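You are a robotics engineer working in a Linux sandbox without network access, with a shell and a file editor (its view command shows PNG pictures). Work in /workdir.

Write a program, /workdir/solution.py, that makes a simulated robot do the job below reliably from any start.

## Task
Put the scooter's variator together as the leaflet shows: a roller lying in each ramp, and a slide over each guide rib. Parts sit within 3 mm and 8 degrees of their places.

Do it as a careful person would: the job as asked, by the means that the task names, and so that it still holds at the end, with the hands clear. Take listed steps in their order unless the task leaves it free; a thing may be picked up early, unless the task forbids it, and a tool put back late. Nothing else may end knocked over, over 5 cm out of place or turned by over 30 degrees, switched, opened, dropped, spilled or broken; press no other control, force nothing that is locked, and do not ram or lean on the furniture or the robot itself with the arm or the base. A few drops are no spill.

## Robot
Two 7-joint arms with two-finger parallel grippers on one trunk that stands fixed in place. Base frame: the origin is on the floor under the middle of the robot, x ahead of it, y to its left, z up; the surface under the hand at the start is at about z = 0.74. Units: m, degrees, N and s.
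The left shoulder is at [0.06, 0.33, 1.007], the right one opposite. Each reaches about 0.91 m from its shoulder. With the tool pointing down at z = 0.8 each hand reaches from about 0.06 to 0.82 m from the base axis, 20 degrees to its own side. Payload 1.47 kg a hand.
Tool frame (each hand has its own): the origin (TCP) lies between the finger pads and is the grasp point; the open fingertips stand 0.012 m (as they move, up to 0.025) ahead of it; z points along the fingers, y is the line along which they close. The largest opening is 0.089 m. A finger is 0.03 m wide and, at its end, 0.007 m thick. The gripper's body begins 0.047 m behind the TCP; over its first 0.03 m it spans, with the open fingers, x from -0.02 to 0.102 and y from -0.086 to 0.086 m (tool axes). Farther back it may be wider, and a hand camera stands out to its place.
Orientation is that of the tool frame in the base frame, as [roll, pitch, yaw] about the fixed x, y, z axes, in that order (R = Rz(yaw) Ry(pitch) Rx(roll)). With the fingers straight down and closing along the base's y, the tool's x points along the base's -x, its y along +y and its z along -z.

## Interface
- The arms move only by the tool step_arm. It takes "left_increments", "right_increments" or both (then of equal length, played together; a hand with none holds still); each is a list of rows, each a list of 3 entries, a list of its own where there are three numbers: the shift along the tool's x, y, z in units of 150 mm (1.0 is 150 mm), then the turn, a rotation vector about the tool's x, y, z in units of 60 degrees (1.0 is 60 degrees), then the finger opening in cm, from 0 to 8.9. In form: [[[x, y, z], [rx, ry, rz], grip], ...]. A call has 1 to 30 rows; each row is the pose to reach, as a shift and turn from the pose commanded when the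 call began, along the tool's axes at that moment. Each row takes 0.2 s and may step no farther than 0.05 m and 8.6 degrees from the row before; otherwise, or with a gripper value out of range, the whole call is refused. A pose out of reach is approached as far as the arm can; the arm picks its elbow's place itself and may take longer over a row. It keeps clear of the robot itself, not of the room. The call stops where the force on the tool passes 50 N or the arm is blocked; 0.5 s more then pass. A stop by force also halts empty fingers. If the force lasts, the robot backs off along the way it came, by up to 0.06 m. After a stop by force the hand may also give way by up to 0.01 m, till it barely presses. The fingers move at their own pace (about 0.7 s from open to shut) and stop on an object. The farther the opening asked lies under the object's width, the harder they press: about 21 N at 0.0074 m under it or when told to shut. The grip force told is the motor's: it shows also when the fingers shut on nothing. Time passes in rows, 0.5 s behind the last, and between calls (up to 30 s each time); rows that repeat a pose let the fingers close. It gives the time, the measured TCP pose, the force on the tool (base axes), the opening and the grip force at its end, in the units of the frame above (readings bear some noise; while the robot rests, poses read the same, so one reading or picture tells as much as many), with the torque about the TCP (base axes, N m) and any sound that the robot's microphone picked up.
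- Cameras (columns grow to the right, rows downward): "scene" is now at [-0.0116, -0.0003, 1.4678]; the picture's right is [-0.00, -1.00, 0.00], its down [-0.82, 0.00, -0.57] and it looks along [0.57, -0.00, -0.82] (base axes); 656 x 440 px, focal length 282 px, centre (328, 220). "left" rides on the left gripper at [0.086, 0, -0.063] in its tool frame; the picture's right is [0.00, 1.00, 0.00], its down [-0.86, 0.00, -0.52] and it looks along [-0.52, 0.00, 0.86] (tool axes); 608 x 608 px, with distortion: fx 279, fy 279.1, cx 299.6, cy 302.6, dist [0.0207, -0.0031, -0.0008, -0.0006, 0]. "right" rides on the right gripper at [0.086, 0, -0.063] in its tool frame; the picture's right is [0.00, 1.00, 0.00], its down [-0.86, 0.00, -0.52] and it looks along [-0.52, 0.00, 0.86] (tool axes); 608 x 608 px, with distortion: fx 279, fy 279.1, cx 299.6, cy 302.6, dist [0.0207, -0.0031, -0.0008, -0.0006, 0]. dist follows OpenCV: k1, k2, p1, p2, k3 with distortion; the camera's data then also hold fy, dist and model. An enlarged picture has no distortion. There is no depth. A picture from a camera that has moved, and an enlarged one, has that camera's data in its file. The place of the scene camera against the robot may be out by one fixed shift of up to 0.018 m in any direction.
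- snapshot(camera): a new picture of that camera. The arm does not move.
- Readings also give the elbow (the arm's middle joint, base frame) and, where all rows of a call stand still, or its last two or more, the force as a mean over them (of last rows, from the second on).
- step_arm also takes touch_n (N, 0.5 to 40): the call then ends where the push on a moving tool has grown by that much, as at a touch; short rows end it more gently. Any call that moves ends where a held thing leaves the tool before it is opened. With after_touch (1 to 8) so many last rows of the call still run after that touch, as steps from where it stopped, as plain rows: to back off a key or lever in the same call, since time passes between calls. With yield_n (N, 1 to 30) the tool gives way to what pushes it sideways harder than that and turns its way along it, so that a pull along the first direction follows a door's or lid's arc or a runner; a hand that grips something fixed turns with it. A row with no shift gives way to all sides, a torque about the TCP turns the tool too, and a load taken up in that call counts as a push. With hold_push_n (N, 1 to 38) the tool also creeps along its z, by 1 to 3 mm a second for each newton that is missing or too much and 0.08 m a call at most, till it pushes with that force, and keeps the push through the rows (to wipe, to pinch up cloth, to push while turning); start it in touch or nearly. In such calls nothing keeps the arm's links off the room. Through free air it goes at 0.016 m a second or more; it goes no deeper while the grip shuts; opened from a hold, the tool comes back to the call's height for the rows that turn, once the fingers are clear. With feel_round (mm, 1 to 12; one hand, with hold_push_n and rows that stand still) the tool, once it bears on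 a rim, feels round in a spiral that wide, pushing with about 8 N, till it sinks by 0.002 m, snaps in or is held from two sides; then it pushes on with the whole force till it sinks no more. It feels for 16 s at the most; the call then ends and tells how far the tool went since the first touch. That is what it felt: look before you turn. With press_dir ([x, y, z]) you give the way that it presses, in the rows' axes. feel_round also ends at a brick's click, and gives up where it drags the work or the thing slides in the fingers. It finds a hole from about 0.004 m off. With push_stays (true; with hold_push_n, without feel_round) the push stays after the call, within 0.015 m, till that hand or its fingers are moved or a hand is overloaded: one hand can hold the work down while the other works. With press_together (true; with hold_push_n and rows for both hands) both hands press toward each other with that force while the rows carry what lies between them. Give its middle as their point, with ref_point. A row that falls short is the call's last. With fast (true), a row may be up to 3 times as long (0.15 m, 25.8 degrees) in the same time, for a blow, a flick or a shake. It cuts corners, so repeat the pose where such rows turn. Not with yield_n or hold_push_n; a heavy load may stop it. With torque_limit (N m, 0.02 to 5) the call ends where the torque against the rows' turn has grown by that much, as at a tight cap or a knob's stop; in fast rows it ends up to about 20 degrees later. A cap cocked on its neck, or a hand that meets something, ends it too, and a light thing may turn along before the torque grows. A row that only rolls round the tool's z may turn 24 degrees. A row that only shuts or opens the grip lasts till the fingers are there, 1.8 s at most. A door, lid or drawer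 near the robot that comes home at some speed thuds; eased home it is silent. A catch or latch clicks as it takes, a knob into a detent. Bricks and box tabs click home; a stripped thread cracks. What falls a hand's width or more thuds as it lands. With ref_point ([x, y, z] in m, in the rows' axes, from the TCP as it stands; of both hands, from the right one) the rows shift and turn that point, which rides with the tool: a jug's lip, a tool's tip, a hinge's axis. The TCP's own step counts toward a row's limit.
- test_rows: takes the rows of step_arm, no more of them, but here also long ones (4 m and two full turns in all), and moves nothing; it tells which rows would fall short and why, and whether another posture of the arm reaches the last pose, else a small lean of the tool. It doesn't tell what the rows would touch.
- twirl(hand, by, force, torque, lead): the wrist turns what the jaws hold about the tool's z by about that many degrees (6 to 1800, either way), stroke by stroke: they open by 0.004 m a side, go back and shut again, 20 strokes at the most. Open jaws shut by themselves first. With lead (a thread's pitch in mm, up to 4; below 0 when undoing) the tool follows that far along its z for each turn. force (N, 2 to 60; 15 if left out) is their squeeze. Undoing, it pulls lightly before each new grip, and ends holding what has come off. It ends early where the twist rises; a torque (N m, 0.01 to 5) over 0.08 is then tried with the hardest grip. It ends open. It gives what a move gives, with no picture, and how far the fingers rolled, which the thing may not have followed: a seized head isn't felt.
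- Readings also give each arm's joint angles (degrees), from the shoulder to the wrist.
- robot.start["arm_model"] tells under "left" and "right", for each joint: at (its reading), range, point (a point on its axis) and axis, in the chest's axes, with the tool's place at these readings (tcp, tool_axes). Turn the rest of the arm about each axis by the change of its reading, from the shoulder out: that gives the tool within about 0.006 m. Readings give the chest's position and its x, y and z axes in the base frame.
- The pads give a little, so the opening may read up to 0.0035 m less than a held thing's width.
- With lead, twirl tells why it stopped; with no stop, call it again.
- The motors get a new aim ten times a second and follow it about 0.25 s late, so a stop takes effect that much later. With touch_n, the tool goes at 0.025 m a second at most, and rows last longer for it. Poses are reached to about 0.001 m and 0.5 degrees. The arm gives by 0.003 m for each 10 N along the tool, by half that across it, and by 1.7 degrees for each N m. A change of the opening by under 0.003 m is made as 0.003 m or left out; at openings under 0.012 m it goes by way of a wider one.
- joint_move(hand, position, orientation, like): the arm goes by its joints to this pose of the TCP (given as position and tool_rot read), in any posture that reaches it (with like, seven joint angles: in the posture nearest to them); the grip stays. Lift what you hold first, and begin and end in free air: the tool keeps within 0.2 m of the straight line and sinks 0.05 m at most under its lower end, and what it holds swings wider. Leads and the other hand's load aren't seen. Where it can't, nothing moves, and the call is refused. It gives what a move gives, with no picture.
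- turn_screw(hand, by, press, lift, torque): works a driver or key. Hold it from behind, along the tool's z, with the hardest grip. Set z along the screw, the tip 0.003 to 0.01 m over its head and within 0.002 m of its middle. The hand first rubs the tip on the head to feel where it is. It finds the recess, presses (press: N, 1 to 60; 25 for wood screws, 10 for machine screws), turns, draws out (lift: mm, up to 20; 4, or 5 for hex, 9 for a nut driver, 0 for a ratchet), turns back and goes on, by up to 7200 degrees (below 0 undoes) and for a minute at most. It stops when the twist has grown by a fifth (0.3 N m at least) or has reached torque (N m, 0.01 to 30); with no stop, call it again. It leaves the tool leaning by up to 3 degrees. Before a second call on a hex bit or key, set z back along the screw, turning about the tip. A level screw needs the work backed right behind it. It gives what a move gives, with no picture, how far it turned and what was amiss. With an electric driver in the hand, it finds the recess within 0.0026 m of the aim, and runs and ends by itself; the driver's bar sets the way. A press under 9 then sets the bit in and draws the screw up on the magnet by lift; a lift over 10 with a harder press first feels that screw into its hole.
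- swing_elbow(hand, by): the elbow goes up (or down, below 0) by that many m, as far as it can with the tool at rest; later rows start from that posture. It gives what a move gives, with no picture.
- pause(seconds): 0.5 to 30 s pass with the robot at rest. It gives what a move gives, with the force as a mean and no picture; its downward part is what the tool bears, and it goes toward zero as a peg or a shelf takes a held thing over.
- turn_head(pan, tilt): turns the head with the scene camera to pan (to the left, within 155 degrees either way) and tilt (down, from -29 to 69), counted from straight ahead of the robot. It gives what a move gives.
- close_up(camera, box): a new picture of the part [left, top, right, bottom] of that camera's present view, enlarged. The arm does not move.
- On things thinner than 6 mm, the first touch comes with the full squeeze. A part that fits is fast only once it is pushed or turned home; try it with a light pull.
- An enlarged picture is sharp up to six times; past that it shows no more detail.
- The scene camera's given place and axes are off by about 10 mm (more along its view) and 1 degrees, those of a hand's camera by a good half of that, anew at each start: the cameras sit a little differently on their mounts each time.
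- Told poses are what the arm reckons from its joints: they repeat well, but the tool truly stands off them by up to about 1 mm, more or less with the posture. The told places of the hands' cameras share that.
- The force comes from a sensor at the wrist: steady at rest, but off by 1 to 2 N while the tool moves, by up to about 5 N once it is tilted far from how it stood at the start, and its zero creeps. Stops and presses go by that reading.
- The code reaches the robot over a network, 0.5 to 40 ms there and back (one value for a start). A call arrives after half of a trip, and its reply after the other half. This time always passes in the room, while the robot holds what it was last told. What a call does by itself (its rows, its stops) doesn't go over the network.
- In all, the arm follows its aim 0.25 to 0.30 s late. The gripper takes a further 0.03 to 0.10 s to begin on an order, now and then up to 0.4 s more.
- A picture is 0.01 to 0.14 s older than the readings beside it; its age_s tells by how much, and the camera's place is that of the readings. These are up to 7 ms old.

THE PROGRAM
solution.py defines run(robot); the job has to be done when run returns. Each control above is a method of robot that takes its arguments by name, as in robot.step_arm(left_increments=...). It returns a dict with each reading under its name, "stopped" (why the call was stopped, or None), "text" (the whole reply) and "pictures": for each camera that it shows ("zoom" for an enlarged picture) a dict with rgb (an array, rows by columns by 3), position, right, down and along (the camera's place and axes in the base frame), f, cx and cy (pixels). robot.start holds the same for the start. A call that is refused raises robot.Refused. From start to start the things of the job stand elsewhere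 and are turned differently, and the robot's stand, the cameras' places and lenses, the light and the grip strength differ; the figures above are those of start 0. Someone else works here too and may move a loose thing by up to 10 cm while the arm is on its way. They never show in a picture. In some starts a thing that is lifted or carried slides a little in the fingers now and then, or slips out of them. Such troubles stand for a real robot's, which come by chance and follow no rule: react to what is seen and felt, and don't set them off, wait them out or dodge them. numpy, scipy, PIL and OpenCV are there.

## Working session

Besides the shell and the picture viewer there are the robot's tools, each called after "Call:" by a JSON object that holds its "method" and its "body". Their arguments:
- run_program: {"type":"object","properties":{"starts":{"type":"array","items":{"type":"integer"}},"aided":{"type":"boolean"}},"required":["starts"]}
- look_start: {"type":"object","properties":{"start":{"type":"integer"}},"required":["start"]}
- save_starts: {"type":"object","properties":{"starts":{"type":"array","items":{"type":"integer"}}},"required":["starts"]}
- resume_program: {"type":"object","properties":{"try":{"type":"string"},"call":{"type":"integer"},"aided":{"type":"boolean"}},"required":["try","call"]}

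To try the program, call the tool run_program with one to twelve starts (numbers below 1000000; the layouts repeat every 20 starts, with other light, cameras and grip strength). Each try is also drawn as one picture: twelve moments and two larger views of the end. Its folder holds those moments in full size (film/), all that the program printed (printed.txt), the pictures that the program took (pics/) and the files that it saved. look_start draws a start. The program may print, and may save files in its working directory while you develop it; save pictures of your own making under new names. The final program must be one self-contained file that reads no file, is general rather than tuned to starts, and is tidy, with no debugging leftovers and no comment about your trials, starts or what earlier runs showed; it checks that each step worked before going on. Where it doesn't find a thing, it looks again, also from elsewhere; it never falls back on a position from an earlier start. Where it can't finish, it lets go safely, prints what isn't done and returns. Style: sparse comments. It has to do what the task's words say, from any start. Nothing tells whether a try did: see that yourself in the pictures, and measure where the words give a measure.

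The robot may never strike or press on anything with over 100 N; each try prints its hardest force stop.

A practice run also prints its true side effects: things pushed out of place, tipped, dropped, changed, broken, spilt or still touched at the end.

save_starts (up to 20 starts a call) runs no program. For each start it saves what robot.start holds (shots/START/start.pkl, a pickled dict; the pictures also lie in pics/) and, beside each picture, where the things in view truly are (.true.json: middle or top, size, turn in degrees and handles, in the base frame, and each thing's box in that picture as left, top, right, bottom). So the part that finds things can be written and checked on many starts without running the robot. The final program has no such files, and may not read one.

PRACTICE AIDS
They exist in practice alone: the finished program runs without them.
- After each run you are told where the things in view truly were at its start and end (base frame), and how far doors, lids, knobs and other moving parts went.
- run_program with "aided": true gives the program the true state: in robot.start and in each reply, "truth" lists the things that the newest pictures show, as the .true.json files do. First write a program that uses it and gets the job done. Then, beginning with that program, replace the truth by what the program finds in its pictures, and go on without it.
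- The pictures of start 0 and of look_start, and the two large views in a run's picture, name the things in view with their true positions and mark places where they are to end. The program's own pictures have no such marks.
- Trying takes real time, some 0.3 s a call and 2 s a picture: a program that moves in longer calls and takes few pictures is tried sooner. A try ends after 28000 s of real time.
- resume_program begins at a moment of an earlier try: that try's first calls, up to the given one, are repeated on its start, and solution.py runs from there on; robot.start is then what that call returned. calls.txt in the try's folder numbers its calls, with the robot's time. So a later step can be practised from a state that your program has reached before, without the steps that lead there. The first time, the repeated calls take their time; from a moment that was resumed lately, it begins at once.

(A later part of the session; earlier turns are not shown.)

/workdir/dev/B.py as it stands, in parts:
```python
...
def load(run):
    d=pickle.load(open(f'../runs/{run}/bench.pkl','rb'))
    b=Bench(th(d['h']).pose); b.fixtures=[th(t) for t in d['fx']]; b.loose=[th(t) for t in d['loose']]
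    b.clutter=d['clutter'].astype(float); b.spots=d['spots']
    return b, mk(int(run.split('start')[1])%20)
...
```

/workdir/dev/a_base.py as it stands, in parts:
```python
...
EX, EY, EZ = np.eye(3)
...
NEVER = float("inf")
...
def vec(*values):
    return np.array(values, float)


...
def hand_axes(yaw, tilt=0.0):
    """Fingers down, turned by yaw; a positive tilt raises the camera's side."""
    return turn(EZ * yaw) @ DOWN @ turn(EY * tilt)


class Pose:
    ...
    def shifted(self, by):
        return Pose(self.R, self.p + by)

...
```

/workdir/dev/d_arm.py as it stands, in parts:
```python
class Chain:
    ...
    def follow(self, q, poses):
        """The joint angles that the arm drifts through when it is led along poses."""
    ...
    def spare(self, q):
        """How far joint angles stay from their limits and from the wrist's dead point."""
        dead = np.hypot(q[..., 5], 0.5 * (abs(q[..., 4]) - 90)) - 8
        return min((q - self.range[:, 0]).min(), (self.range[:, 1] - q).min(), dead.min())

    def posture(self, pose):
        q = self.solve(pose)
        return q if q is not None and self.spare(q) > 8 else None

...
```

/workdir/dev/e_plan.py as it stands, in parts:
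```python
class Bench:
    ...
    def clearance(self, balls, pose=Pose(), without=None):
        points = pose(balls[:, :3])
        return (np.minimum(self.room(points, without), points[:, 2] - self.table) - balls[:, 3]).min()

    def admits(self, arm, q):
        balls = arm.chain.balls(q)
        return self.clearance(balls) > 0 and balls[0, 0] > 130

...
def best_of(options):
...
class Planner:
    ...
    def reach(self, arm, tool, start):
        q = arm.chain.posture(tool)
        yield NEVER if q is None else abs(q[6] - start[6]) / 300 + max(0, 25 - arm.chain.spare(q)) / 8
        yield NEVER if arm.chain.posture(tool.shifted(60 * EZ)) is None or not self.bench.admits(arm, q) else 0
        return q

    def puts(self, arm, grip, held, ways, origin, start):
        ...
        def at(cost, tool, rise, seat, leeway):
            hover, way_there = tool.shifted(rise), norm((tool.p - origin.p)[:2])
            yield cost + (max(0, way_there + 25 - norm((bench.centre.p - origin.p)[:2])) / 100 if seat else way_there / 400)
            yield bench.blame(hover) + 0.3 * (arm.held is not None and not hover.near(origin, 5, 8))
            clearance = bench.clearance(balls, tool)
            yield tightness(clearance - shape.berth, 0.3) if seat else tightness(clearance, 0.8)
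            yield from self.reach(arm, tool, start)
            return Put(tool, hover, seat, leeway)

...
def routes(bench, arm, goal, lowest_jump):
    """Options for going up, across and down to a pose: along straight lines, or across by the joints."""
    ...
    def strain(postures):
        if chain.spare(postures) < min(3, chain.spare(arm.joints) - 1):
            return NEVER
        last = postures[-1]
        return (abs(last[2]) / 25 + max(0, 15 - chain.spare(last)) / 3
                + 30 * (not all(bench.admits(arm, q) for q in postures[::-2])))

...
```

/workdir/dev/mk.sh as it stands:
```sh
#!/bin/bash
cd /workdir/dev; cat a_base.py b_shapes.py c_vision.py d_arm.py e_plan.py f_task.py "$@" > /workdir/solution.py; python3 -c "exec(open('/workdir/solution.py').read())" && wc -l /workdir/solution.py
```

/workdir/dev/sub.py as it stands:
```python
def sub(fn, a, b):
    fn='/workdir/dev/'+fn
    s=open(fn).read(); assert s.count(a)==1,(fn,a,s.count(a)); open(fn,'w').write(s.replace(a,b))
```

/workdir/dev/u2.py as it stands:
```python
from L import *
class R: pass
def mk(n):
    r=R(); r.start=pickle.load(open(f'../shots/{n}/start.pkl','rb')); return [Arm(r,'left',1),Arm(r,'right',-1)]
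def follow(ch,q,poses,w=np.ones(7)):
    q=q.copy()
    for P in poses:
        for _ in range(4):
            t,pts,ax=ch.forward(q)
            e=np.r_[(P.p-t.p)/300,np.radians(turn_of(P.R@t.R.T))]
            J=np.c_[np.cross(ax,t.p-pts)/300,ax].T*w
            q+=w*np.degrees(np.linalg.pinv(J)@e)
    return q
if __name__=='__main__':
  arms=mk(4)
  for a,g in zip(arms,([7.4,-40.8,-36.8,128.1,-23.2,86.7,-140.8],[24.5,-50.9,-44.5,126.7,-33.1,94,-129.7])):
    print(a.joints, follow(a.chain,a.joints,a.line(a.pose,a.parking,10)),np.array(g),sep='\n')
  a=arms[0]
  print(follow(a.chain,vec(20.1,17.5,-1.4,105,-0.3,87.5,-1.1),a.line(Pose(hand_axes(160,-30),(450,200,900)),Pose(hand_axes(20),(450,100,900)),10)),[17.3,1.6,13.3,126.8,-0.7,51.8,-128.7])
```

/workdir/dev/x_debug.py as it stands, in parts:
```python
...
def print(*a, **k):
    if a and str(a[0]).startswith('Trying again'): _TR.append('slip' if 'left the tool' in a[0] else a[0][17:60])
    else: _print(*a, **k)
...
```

```bash
cd /workdir; grep -n "^\[2[1-5][0-9] " runs/030_start55/log.txt | cut -c1-170 | sed -n 1,60p; grep "^\[1[23][0-9] " runs/030_start55/log.txt | cut -c1-170
```

```text
179:[213 c90]     refit_h s0.87  d [0.2 0.  0.2] [ 0. -0.  0.]
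180:[213 c91]     confirm s0.91 c1.0 d [-0.  0.  0.] [-0.1 -0.5 -0. ]
181:[213 c91] note Sleeve r0.06 a127.0 z29.21 zaxis136.0/0.6 yaw5.0 SEATED
182:[213 c91]     confirm s0.90 c1.0 d [ 0.1 -0.1 -0. ] [-0.5  0.  -1.6]
183:[213 c91] note Roller r25.88 a150.2 z39.19 zaxis58.2/90.5 yaw148.2 SEATED
184:[213 c91]     confirm s0.81 c1.0 d [ 0.  -0.1  0. ] [-0.3  0.  -0.2]
185:[213 c91] note Roller r26.01 a-30.3 z39.21 zaxis-120.2/89.7 yaw-30.2 SEATED
186:[213 c91]     confirm s0.80 c1.0 d [ 0.1 -0.2 -0. ] [-0.1  0.2  1.9]
187:[213 c91] note Roller r25.79 a89.9 z39.18 zaxis2.1/90.3 yaw92.1 SEATED
188:[213 c91]     confirm s0.88 c1.0 d [ 0.  -0.1 -0. ] [ 0.2  0.3 -0.9]
189:[213 c92] note Roller r25.88 a29.8 z39.19 zaxis-60.9/90.4 yaw29.1 SEATED
190:[213 c92]     confirm s0.74 c1.0 d [-0.2  0.1 -0. ] [ 0.2 -0.3 -1.7]
191:[213 c92] note Roller r25.84 a-90.2 z39.19 zaxis177.6/90.3 yaw-92.4 SEATED
192:[213 c92]     confirm s0.87 c1.0 d [-0.1  0.1  0. ] [-0.3 -0.5  0.5]
193:[213 c92] note Roller r25.93 a-150.3 z39.21 zaxis120.7/90.6 yaw-149.3 SEATED
194:[213 c92]   plan look there cost5.9 0.0s right [ 425.1 -344.5  867. ] yaw-80 tilt15 roll0
195:[216 c94]     examine Plate [ 424.1 -336.1  748.2] up[0.11, 0.08, 0.99] yaw55 s0.90 c1.0 d [ 0.5 -0.2 -0.2] 
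196:[216 c94]   plan take a ramp plate cost0.7 0.3s right [ 424.1 -340.   776.8] yaw-95 tilt8 roll-1 w28 open40.0 clr4.9
197:[220 c94]     close_i s0.89 c1.0 d [-0.3 -0.2 -0. ] [-0.  0.  0.]
198:[222 c94] feel left0.0 err[ 0.4 -0.1  0.1] F[0.4, 0.4, 0.2] q[  -4.    3.    0.  150.   16.   28. -102.]
199:[223 c94] set_opening 20 gap27.2 F[0.5, 0.3, 0.2] sq28.0
200:[225 c94]     inspect s0.85 c1.0 d [0.1 0.8 0.1] [ 0.2 -0.1  0.4]
201:[225 c94] inspect held [ 0.8  0.  28.8]
202:[225 c94]   plan put a ramp plate down cost0.7 0.0s [487.9 -35.7 819.1] yaw-0 tilt-0 roll0 seatTrue clr6.9
203:[227 c95]     inspect s0.84 c1.0 d [-0.1 -0.   0. ] [-0.1  0.1 -0. ]
204:[227 c95] inspect held [ 0.8 -0.  28.8]
205:[228 c95]     refit_h s0.86  d [ 0.5  0.6 -0.6] [ 0. -0.  0.]
206:[228 c95]   plan put a ramp plate down cost0.3 0.0s [488.2 -35.1 818.2] yaw-0 tilt-0 roll0 seatTrue clr6.8
207:[230 c95] feel left0.0 err[-0.  -0.2  1.3] F[1.0, 0.8, 1.1] q[  17.   22.   18.  116.  -10.   43. -138.]
208:[231 c95] set_opening 30.4 gap30.4 F[0.6, -0.2, 0.5] sq0.2
209:[234 c95]     confirm s0.57 c1.0 d [ 0.4 -0.1  0.5] [ 0.1 -0.4 -1. ]
210:[234 c96]   plan look there cost6.0 0.0s right [495.7 -38.1 908.1] yaw-20 tilt15 roll0
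211:[236 c96]     refit_h s0.58  d [ 0.5  0.3 -0.7] [ 0. -0. -0.]
212:[237 c96]     confirm s0.56 c1.0 d [0.3 0.1 0.3] [-0.2 -0.4  0.1]
213:[237 c98]     examine Plate [487.7 -35.2 790.5] up[0.0, 0.0, 1.0] yaw35 s0.86 c1.0 d [ 0.2 -0.1  1. ] 
214:[237 c98] note Plate r0.32 a12.9 z52.14 zaxis30.0/0.0 yaw5.0 LOOSE
215:[237 c98]   plan look there cost6.0 0.0s right [495.9 -38.2 909.2] yaw-20 tilt15 roll0
216:[239 c99]     refit_h s0.59  d [ 0.4  0.4 -0.6] [ 0. -0. -0.]
217:[240 c99]     confirm s0.56 c1.0 d [0.3 0.1 0.2] [-0.3 -0.4  0.5]
218:[240 c101]     examine Plate [487.6 -35.1 791.7] up[0.02, -0.01, 1.0] yaw35 s0.79 c1.0 d [-0.1  0.1  1.2] 
219:[240 c101] note Plate r0.31 a22.4 z53.23 zaxis28.3/0.0 yaw5.1 LOOSE
220:[240 c149]   plan take a ramp plate cost14.5 48.6s right [487.6 -35.1 820.5] yaw-10 tilt0 roll0 w28 open40.0 clr4.9
221:[242 c149]     close_i s0.82 c1.0 d [-0.3 -0.1 -0.8] [ 0.   0.  -0.1]
222:[244 c149] feel left0.0 err[-0.2  0.4  0. ] F[0.6, 0.2, 0.2] q[  18.   22.   18.  116.  -10.   44. -129.]
223:[245 c149] set_opening 20 gap27.6 F[0.8, 0.1, 0.4] sq27.7
224:[247 c150]     inspect s0.80 c1.0 d [ 0.1  0.  -0.4] [ 0.3 -0.1 -0.2]
225:[247 c150] inspect held [-0.1  0.  29.2]
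226:[247 c150]   plan put a ramp plate down cost0.2 0.0s [487.3 -35.2 818.6] yaw-15 tilt0 roll-0 seatTrue clr7.2
227:[249 c150]     inspect s0.81 c1.0 d [ 0. -0. -0.] [-0. -0. -0.]
228:[249 c150] inspect held [-0.2  0.  29.2]
229:[250 c150]     refit_h s0.85  d [ 0.3  0.4 -0.6] [ 0. -0.  0.]
230:[250 c150]   plan put a ramp plate down cost0.3 0.0s [487.2 -35.3 818.6] yaw-15 tilt0 roll-0 seatTrue clr7.3
231:[252 c150] feel left0.0 err[-0.2  0.4  1.2] F[0.2, -0.2, 1.0] q[  18.   22.   18.  116.   -9.   44. -124.]
232:[253 c150] set_opening 30.4 gap30.0 F[0.5, 0.1, -0.1] sq0.0
233:[256 c150]     confirm s0.77 c1.0 d [0.5 0.2 0.6] [-0.1 -0.5 -0.1]
234:[256 c151] note Plate r0.48 a-10.6 z51.61 zaxis134.4/0.5 yaw-0.1 SEATED
235:[256 c151]   plan look there cost5.1 0.1s right [ 282.1 -107.7  849.7] yaw-100 tilt-20 roll0
236:[258 c152]     examine Slide [ 271.7 -168.9  747.1] up[-0.0, 0.01, 1.0] yaw176 s0.93 c1.0 d [ 0.2 -1.2 -0.4] 
237:[258 c152]   plan take a slide cost1.6 0.1s left [ 272.6 -169.   773.2] yaw-4 tilt0 roll-0 w17.7 open29.7 clr6.0
[120 c62] set_opening 10 gap17.6 F[0.3, 0.5, 0.2] sq20.2
[122 c62]     inspect s0.83 c1.0 d [ 0.  -0.1 -0.3] [ 0.2 -0.  -0. ]
[122 c62] inspect held [-5.9 -0.  25.5]
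[122 c62]   plan put a roller down cost21.2 0.3s [284.4 260.6 767. ] yaw-150 tilt60 roll-0 seatFalse clr3.6
[125 c63]     inspect s0.88 c1.0 d [ 0.  -0.   0.1] [ 0.  -0.1 -0. ]
[125 c63] inspect held [-5.8  0.  25.5]
[125 c63]   plan put a roller down cost20.3 0.0s [284.4 260.7 767. ] yaw-150 tilt60 roll-0 seatFalse clr3.6
[127 c63] feel left0.0 err[0.4 0.  0.2] F[-0.4, 0.5, -0.3] q[  82.   40.   -3.  109. -108.   43.  146.]
[128 c63] set_opening 20.4 gap20.8 F[-0.4, 0.6, -0.1] sq0.1
[130 c63]   plan look there cost6.0 0.1s left [347.7 231.1 851.5] yaw-220 tilt-20 roll0
[135 c64] TROUBLE the right hand fell short [  99.9 -115.3  -41.8  174.2  -64.7  109.2 -175. ] [ 251.4 -208.1  920.2] yaw80 tilt-14 roll-17 
[135 c66]   plan get there cost33.2 2.1s 4 z988 [ -45.  -30.    0.  129.    0.   81. -135.]
```

```bash
cd /workdir; sed -n 126,142p runs/030_start55/calls.txt | cut -c1-200; ls runs/030_start55 | grep -v "^f[0-9]"; grep -h "fell short" runs/0[12]*/log.txt runs/03*/log.txt | cut -c1-200; grep -l "fell short" runs/0*/log.txt
```

```text
126 267.2 s step_arm
127 270.0 s step_arm
128 271.3 s step_arm
129 273.1 s step_arm
130 274.2 s step_arm
131 277.1 s step_arm
132 278.7 s step_arm
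133 283.2 s step_arm
134 285.2 s step_arm
135 285.9 s step_arm
136 292.5 s step_arm
137 297.1 s step_arm
138 299.2 s step_arm
139 304.8 s joint_move
140 306.4 s step_arm
141 306.4 s snapshot
142 308.9 s close_up
bench.pkl
calls.txt
film
film.png
log.txt
pics
printed.txt
solution.py
[83 c61] TROUBLE the right arm was stopped: the hand fell short
[86 c61] TROUBLE the right arm was stopped: the hand fell short
[169 c114] TROUBLE the right arm was stopped: the hand fell short
[172 c114] TROUBLE the right arm was stopped: the hand fell short
[175 c114] TROUBLE the right arm was stopped: the hand fell short
[178 c115] TROUBLE the right arm was stopped: the hand fell short
[181 c115] TROUBLE the right arm was stopped: the hand fell short
[184 c115] TROUBLE the right arm was stopped: the hand fell short
[187 c115] TROUBLE the right arm was stopped: the hand fell short
[190 c115] TROUBLE the right arm was stopped: the hand fell short
[193 c116] TROUBLE the right arm was stopped: the hand fell short
[196 c116] TROUBLE the right arm was stopped: the hand fell short
[199 c116] TROUBLE the right arm was stopped: the hand fell short
[202 c116] TROUBLE the right arm was stopped: the hand fell short
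[205 c116] TROUBLE the right arm was stopped: the hand fell short
[208 c117] TROUBLE the right arm was stopped: the hand fell short
[211 c117] TROUBLE the right arm was stopped: the hand fell short
[214 c117] TROUBLE the right arm was stopped: the hand fell short
[217 c117] TROUBLE the right arm was stopped: the hand fell short
[220 c117] TROUBLE the right arm was stopped: the hand fell short
[223 c118] TROUBLE the right arm was stopped: the hand fell short
[226 c118] TROUBLE the right arm was stopped: the hand fell short
[229 c118] TROUBLE the right arm was stopped: the hand fell short
[232 c118] TROUBLE the right arm was stopped: the hand fell short
[235 c118] TROUBLE the right arm was stopped: the hand fell short
[238 c119] TROUBLE the right arm was stopped: the hand fell short
[241 c119] TROUBLE the right arm was stopped: the hand fell short
[244 c119] TROUBLE the right arm was stopped: the hand fell short
[247 c119] TROUBLE the right arm was stopped: the hand fell short
[250 c119] TROUBLE the right arm was stopped: the hand fell short
[253 c119] TROUBLE the right arm was stopped: the hand fell short
[256 c120] TROUBLE the right arm was stopped: the hand fell short
[259 c120] TROUBLE the right arm was stopped: the hand fell short
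[57 c54] TROUBLE the left arm was stopped: the hand fell short
[59 c55] TROUBLE the left arm was stopped: the hand fell short
[63 c56] TROUBLE the left arm was stopped: the hand fell short
[67 c56] TROUBLE the left arm was stopped: the hand fell short
[71 c57] TROUBLE the left arm was stopped: the hand fell short
[75 c58] TROUBLE the left arm was stopped: the hand fell short
[49 c66] TROUBLE the left arm was stopped: the hand fell short
[238 c68] TROUBLE the right arm was stopped: the hand fell short [  -6.9    3.7   33.5  131.3   -2.9   45.7 -131.6] [ 457.2 -133.2  865.9] yaw-20 tilt0 roll-0 t: 451.4
[116 c63] TROUBLE the left arm was stopped: the hand fell short [ 32.5  39.9  -0.6  86.3   0.4  54.1 -88.4] [590.3  -1.1 811.9] yaw60 tilt-0 roll0 t: 233.0
[343 c150] TROUBLE the left arm was stopped: the hand fell short [  37.1   30.     3.5  104.5   -2.6   45.5 -137.9] [492.3 -36.  803. ] yaw0 tilt-0 roll0 t: 655.2
[352 c158] TROUBLE the right arm was stopped: the hand fell short [  33.    14.5    3.7  116.2   -1.2   49.2 -122.8] [470.8 -26.3 866.6] yaw-20 tilt-0 roll0 t: 675.2
[382 c204] TROUBLE the left arm was stopped: the hand fell short [ 36.5  25.3   5.9 101.1  -3.   53.7 -96.4] [485.9 -49.2 862.1] yaw40 tilt0 roll0 t: 774.0
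[405 c249] TROUBLE the left arm was stopped: the hand fell short [  37.9   30.6    1.8  100.9   -1.2   48.7 -109.8] [505.7 -36.9 816.6] yaw30 tilt0 roll0 t: 859.8
[433 c293] TROUBLE the right arm was stopped: the hand fell short [  28.1   26.8    5.   109.9   -3.7   43.4 -114.8] [519.9 -35.1 802.9] yaw-30 tilt-0 roll-0 t: 944.2
[476 c340] TROUBLE the left arm was stopped: the hand fell short [  37.3   27.4    2.7   97.7   -1.6   55.5 -119.5] [506.8 -38.8 861.9] yaw20 tilt0 roll1 t: 1081.0
[477 c341] TROUBLE the left arm was stopped: the hand fell short [  -0.2  -37.9  -32.7  129.   -19.2   84.5 -115.1] [ 288.4  560.7 1059.3] yaw-270 tilt0 roll-0 t: 1087.6
[506 c380] TROUBLE the left arm was stopped: the hand fell short [  35.1   33.2    2.    99.2   -1.    47.7 -112.3] [527.7 -21.8 802.8] yaw30 tilt0 roll-0 t: 1171.5
[529 c424] TROUBLE the left arm was stopped: the hand fell short [  34.7   30.7    2.3  100.3   -1.4   48.7 -112.7] [525.6 -17.6 819. ] yaw30 tilt0 roll-0 t: 1257.1
[569 c496] TROUBLE the left arm was stopped: the hand fell short [  33.9   31.     1.7  102.8   -1.2   46.3 -113.3] [526.2  -2.  803.4] yaw30 tilt0 roll0 t: 1395.4
[592 c557] TROUBLE the left arm was stopped: the hand fell short [  34.    28.9    1.4  103.7   -1.    47.3 -114.2] [524.9   2.2 817. ] yaw30 tilt-0 roll-0 t: 1498.6
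[664 c702] TROUBLE the left arm was stopped: the hand fell short [  31.5   27.3    1.7  106.3   -1.    46.5 -116.5] [527.8  25.9 816.3] yaw30 tilt0 roll0 t: 1798.3
[741 c877] TROUBLE the right arm was stopped: the hand fell short [  39.4   37.     0.    92.8    0.1   50.3 -110.4] [528.6  55.  802.4] yaw-30 tilt0 roll-0 t: 2126.6
[774 c949] TROUBLE the right arm was stopped: the hand fell short [  40.    37.9    0.2   91.4   -0.4   50.5 -139.6] [528.3  64.6 802.7] yaw0 tilt-0 roll-0 t: 2246.7
[5 c0] TROUBLE the right hand fell short
[136 c69] TROUBLE the right hand fell short
[75 c43] TROUBLE the left hand fell short [ 76.8  33.8   8.2 110.9 -56.4  79.9 149. ] [282.6 -81.3 804.3] yaw-150 tilt58 roll-0 t: 158.1
[101 c190] TROUBLE the right hand fell short [ -7.5  43.3 -20.3  66.3  15.7  73.3 133.9] [ 679.8 -548.9  908.9] yaw19 tilt-1 roll1 
[135 c64] TROUBLE the right hand fell short [  99.9 -115.3  -41.8  174.2  -64.7  109.2 -175. ] [ 251.4 -208.1  920.2] yaw80 tilt-14 roll-17 
runs/010_start0/log.txt
runs/010_start3/log.txt
runs/010_start6/log.txt
runs/013_start6/log.txt
runs/014_start1/log.txt
runs/014_start6/log.txt
runs/015_start10/log.txt
runs/015_start15/log.txt
runs/016_start10/log.txt
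runs/023_start1/log.txt
runs/030_start55/log.txt
```

```bash
cd /workdir/dev; cat B.py v5.py; cat > z1.py <<'E'
from B import *
bench,arms=load('030_start55'); arm=arms[1]
print(arm.chain.range.T)
arm.joints=vec(82,40,-3,109,-108,43,146); arm.aim=arm.pose=Pose(hand_axes(-150,60),(284.4,260.7,767)); arm.gap=20; arm.opening=89
arm.joints=arm.chain.follow(arm.joints,[arm.aim.shifted(z*EZ) for z in (0,12,24)])[-1]; arm.aim=arm.aim.shifted(24*EZ)
s=best_of(routes(bench,arm,arm.parking,0)); c=0
try:
    while 1: c+=next(s)
except StopIteration as e: r=e.value
print(c,[p.p for p in r.poses],r.posture)
path=arm.path(r.poses+[arm.parking],30); print(len(path))
for q,p in zip(arm.chain.follow(arm.joints,path),path): print(q.round(),p.p.round())
E
python3 z1.py
```

```text
from u2 import *
SH={'Sleeve':SLEEVE,'Roller':ROLLER,'Plate':PLATE,'Slide':SLIDE,'Base':BASE,'Leaflet':Leaflet(4),'Board0':BOARDS[0],'Board1':BOARDS[1],'Housing':HOUSING}
def th(t): return Thing(SH[t[0]],Pose(t[1],t[2]),t[3])
def load(run):
    d=pickle.load(open(f'../runs/{run}/bench.pkl','rb'))
    b=Bench(th(d['h']).pose); b.fixtures=[th(t) for t in d['fx']]; b.loose=[th(t) for t in d['loose']]
    b.clutter=d['clutter'].astype(float); b.spots=d['spots']
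    return b, mk(int(run.split('start')[1])%20)
def ps(P):
    u = P.R[2]; return f'{P.p} yaw{heading(P.R[:,1])-90:.0f} tilt{np.degrees(np.arctan2(u[0],-u[2])):.0f} roll{np.degrees(np.arcsin(u[1])):.0f}'
from B import *
import time
def cost(options):
    s=best_of(options); c=0
    try:
        while c<NEVER: c+=next(s)
    except StopIteration as e: return c,e.value
    return c,None
if __name__=='__main__':
  for run in ('013_start4','013_start6','013_start18'):
    b,arms=load(run); print(run)
    b.loose=[t for t in b.loose if t.shape is not SLEEVE]
    for t in b.loose:
        if t.shape is PLATE and '6' in run[-1]:
            t.pose=grounded(t,vec(-11,0,1468),b.table,b.known()).pose; print(t.pose.p)
    b.seated[SLEEVE,0]=SLEEVE.seats[0]
    for k,seat in b.free_seats(ROLLER).items():
        if abs(heading(seat.p-b.centre.p))>10: b.seated[ROLLER,k]=ROLLER.seats[k]
    for t in b.loose:
        if t.shape is ROLLER:
            t0=time.time(); c,o=cost(Planner(b,ROLLER,t).picks(arms,None)); print(t.pose.p,round(c,1),round(time.time()-t0,1),o and (o.arm.name,ps(o.tool),o.held.p,o.grip.width,o.opening))
            if o:
                pl=Planner(b,ROLLER,t); c,p=cost(pl.puts(o.arm,o.grip,o.held,pl.ways_down(o.held.R,o.grip),o.tool,o.arm.chain.solve(o.tool))); print('    ',round(c,1),ps(p.tool),b.housing.pose.local(p.tool(o.held.p)))
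[[-175. -116. -175.   24. -175.  -95. -175.]
 [ 175.  118.  175.  176.  175.  178.  175.]]
2.807478719807943 [array([284.4, 260.7, 797. ]), array([284.4, 260.7, 797. ]), array([ 289.9, -559.8, 1062.1])] None
46
[  82.   36.   -3.  111. -106.   42.  143.] [284. 261. 797.]
[  82.   36.   -3.  111. -106.   42.  143.] [284. 261. 797.]
[  79.   35.   -3.  110. -100.   36.  130.] [284. 261. 797.]
[ 77.  34.  -2. 109. -93.  32. 117.] [284. 261. 797.]
[ 74.  34.  -0. 108. -83.  29. 101.] [284. 261. 797.]
[ 70.  34.   3. 107. -73.  27.  84.] [284. 261. 797.]
[ 66.  34.   7. 106. -63.  28.  68.] [284. 261. 797.]
[ 61.  35.  12. 105. -54.  30.  52.] [284. 261. 797.]
[ 56.  36.  18. 102. -46.  34.  38.] [284. 261. 797.]
[ 52.  38.  22.  99. -40.  39.  25.] [284. 261. 797.]
[ 49.  41.  26.  94. -35.  44.  14.] [284. 261. 797.]
[ 47.  44.  30.  90. -31.  50.   4.] [284. 261. 797.]
[ 45.  47.  33.  84. -28.  57.  -5.] [284. 261. 797.]
[ 45.  47.  33.  84. -28.  57.  -5.] [284. 261. 797.]
[ 41.  42.  34.  92. -27.  54.  -5.] [285. 232. 806.]
[ 37.  37.  35. 100. -26.  52.  -6.] [285. 204. 815.]
[ 33.  31.  37. 106. -24.  50.  -8.] [285. 176. 824.]
[ 29.  26.  39. 113. -22.  49. -10.] [285. 148. 834.]
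[ 24.  20.  41. 119. -18.  47. -14.] [285. 119. 843.]
[ 19.  14.  44. 124. -14.  46. -18.] [286.  91. 852.]
[ 15.   8.  46. 129.  -8.  46. -24.] [286.  63. 861.]
[ 12.   0.  46. 134.  -0.  46. -32.] [286.  34. 870.]
[ 10.  -7.  45. 138.   7.  47. -39.] [286.   6. 879.]
[ 11. -14.  42. 142.  12.  49. -46.] [286. -22. 888.]
[ 11. -20.  39. 145.  16.  52. -52.] [286. -51. 898.]
[ 12. -26.  35. 148.  17.  55. -56.] [287. -79. 907.]
[ 12. -31.  31. 151.  18.  58. -61.] [ 287. -107.  916.]
[ 12. -35.  27. 153.  17.  61. -64.] [ 287. -135.  925.]
[ 11. -40.  23. 154.  16.  64. -68.] [ 287. -164.  934.]
[ 10. -44.  19. 155.  14.  67. -72.] [ 287. -192.  943.]
[  8. -47.  15. 156.  11.  70. -75.] [ 288. -220.  952.]
[  7. -49.  11. 156.   9.  73. -79.] [ 288. -249.  962.]
[  4. -51.   7. 156.   6.  75. -83.] [ 288. -277.  971.]
[  2. -52.   3. 155.   2.  77. -86.] [ 288. -305.  980.]
[  0. -52.  -1. 154.  -1.  78. -90.] [ 288. -333.  989.]
[ -2. -52.  -4. 152.  -3.  80. -94.] [ 289. -362.  998.]
[ -4. -50.  -8. 150.  -6.  81. -98.] [ 289. -390. 1007.]
[  -5.  -49.  -11.  147.   -9.   81. -101.] [ 289. -418. 1016.]
[  -6.  -47.  -15.  144.  -11.   82. -105.] [ 289. -447. 1026.]
[  -7.  -44.  -18.  141.  -13.   82. -108.] [ 289. -475. 1035.]
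[  -7.  -41.  -21.  137.  -14.   83. -112.] [ 290. -503. 1044.]
[  -7.  -38.  -24.  133.  -15.   83. -115.] [ 290. -532. 1053.]
[  -7.  -35.  -28.  129.  -16.   83. -119.] [ 290. -560. 1062.]
[  -7.  -35.  -28.  129.  -16.   83. -119.] [ 290. -560. 1062.]
[  -7.  -35.  -28.  129.  -16.   83. -119.] [ 290. -560. 1062.]
[  -7.  -35.  -28.  129.  -16.   83. -119.] [ 290. -560. 1062.]
```

```bash
cd /workdir/dev; python3 - <<'E'
from sub import sub
sub('e_plan.py',"            clearance = bench.clearance(balls, tool)\n","            clearance = bench.clearance(balls, tool, self.part)\n")
sub('e_plan.py',"""        last = postures[-1]
        return (abs(last[2]) / 25 + max(0, 15 - chain.spare(last)) / 3
""","""        splay = abs(postures[:, 2])
        return (splay[-1] / 25 + max(0, splay.max() - max(25, splay[0])) / 8 + max(0, 15 - chain.spare(postures[-1])) / 3
""")
E
python3 z1.py | sed -n 3p; cd ..; grep "^\[\(7[5-9]\|8[0-9]\|9[0-9]\) " runs/030_start51/log.txt | cut -c1-170 | head -20;  grep "^\[\(9[5-9]\|10[0-9]\|11[0-9]\|12[0-5]\) " runs/030_start46/log.txt | cut -c1-170; grep "^\[\(4[0-9]\|5[0-9]\) " runs/030_start59/log.txt | cut -c1-170
```

```text
5.344181918664406 [array([284.4, 260.7, 842. ]), array([284.4, 260.7, 842. ]), array([ 289.9, -559.8, 1062.1])] None
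[76 c43]     close_i s0.95 c1.0 d [-0.1 -0.1  0.1] [ 0.   0.  -0.1]
[78 c43] feel left0.0 err[-0.2 -0.8  0.2] F[-0.3, 0.1, 0.1] q[ 44.  27.  -3. 116.   2.  38. -44.]
[79 c43] set_opening 6 gap5.6 F[-0.1, 0.1, 0.0] sq0.1
[80 c43] set_opening 26.0 gap25.6 F[-0.3, 0.1, 0.0] sq0.0
[81 c43] TROUBLE the fingers missed a roller
[91 c54] survey 
[91 c54]   plan look there cost6.4 0.0s left [415.   78.4 865.1] yaw20 tilt0 roll0
[93 c55]     examine Roller [435.9  86.2 747.9] up[-0.0, 1.0, 0.0] yaw95 s0.90 c1.0 d [-0.1  0.1 -0.3] 
[93 c56]   plan take a roller cost3.0 1.1s left [436.6  77.2 774.6] yaw-265 tilt-0 roll-0 w14 open22.0 clr3.4
[95 c56]     close_i s0.96 c1.0 d [0.5 0.4 0.1] [-0.   0.   0.1]
[97 c56] feel left0.0 err[-0.  -0.5 -0.2] F[0.0, 0.4, 0.4] q[ 35.  16.  -1. 132.   0.  31. -52.]
[98 c56] set_opening 6 gap14.0 F[0.0, 0.3, 0.7] sq22.0
[95 c79] survey 
[95 c79]   plan look there cost7.0 0.0s left [465.2  27.8 864.5] yaw20 tilt0 roll0
[99 c79]     examine Roller [485.9  35.4 747.9] up[0.0, 1.0, -0.01] yaw11 s0.93 c1.0 d [-0.2 -0.1  0.3] 
[99 c80]   plan take a roller cost2.4 0.7s left [494.8  37.  774.6] yaw11 tilt-0 roll0 w14 open26.0 clr5.9
[101 c80]     close_i s0.94 c1.0 d [0.2 0.2 0. ] [ 0.   0.  -0.2]
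[103 c80] feel left0.0 err[ 0.2 -1.  -0.3] F[0.0, -0.4, 0.5] q[  32.   27.    3.  115.   -2.   38. -134.]
[104 c80] set_opening 6 gap6.7 F[-0.1, -0.3, 0.3] sq0.1
[105 c80] set_opening 26.0 gap25.6 F[-0.2, -0.1, 0.2] sq0.0
[106 c80] TROUBLE the fingers missed a roller
[114 c92] survey 
[114 c93]   plan look there cost6.4 0.0s left [419.2  77.  864.5] yaw20 tilt0 roll0
[116 c93]     examine Roller [439.7  84.2 748. ] up[0.0, 1.0, 0.0] yaw105 s0.90 c1.0 d [-0.4 -0.4  0.4] 
[116 c94]   plan take a roller cost2.8 0.8s left [442.1  75.5 774.8] yaw-255 tilt-0 roll-0 w14 open26.0 clr6.0
[118 c94]     close_i s0.96 c1.0 d [-0.4 -0.   0.2] [-0.   0.  -0.1]
[120 c94] feel left0.0 err[ 0.3  0.1 -0.3] F[0.1, -0.1, 0.3] q[ 36.  17.  -2. 131.   1.  32. -42.]
[121 c94] set_opening 6 gap14.1 F[0.1, -0.1, 0.3] sq23.8
[123 c94]     inspect s0.75 c1.0 d [-0.2  0.4 -0.3] [-0.  0. -0.]
[123 c94] inspect held [-9.2  0.  27.3]
[123 c94]   plan put a roller down cost0.5 0.0s [623.6  85.8 811.6] yaw-240 tilt15 roll-0 seatTrue clr2.5
[125 c94]     inspect s0.82 c0.9 d [ 0.3 -0.7  0.6] [ 0.  0. -0.]
[125 c94] inspect held [-8.6  0.1 26.6]
[40 c41]     close_i s0.92 c1.0 d [ 0.  -0.1  0.1] [ 0.  0. -0.]
[42 c41] feel left0.0 err[ 0.1 -0.1 -0.4] F[-0.4, 0.0, -0.1] q[  15.   -4.  -20.  156.   -2.   28. -116.]
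[43 c41] set_opening 16 gap23.8 F[-0.1, 0.0, 0.0] sq27.7
[45 c41]     inspect s0.84 c1.0 d [-0.2  0.4  0.5] [-0.2 -0.1 -0. ]
[45 c41] inspect held [ 0.5 -0.  33.5]
[45 c41]   plan put a sleeve down cost2.1 0.1s [487.7 -36.1 807.9] yaw-30 tilt0 roll-0 seatTrue clr2.3
[47 c42]     inspect s0.85 c1.0 d [ 0. -0.  0.] [-0.  -0.1 -0. ]
[47 c42] inspect held [ 0.5 -0.  33.5]
[48 c42]     refit_h s0.83  d [-0.3 -0.3 -0.7] [-0. -0. -0.]
[48 c42]   plan put a sleeve down cost1.9 0.0s [487.4 -36.4 807.3] yaw-30 tilt0 roll-0 seatTrue clr2.3
[50 c42]   STOP stopped in row 16 (right hand): the force on the tool changed by as much as was asked; the commanded pose now lies on the row's line, as far along as 
[50 c42] feel left22.8 err[ 0.4  0.3 22.8] F[-0.1, 0.1, -1.0] q[  33.   20.    2.  116.   -0.   45. -116.]
[51 c42] set_opening 26.4 gap26.1 F[-0.3, 0.2, -0.2] sq0.0
[54 c42]     confirm s0.90 c1.0 d [0.2 0.1 0.1] [-0.4  1.5 -0. ]
[54 c43] note Sleeve r0.23 a4.1 z29.27 zaxis-14.6/1.6 yaw-2.5 SEATED
[54 c43]   plan look there cost4.9 0.1s right [ 288.1 -119.3  866.6] yaw-20 tilt15 roll0
[56 c43]     examine Roller [ 280.  -117.   747.1] up[-0.0, 1.0, 0.0] yaw68 s0.87 c1.0 d [ 0.1 -0.7 -0.9] 
[56 c44]   plan take a roller cost3.6 0.8s right [ 285.8 -102.5  770.5] yaw-112 tilt-15 roll0 w14 open26.0 clr4.2
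[58 c44]     close_i s0.95 c1.0 d [-0.4 -0.8  0.2] [-0.  -0.  -0.3]
```

```bash
cd /workdir/dev; python3 - <<'E'
from sub import sub
sub('e_plan.py',"""        yield NEVER if arm.chain.posture(tool.shifted(60 * EZ)) is None or not self.bench.admits(arm, q) else 0
""","""        yield max(0, q[0] - 62) / 6
        yield NEVER if arm.chain.posture(tool.shifted(60 * EZ)) is None or not self.bench.admits(arm, q) else 0
""")
E
./mk.sh x_debug.py
```

```text
1871 /workdir/solution.py
```

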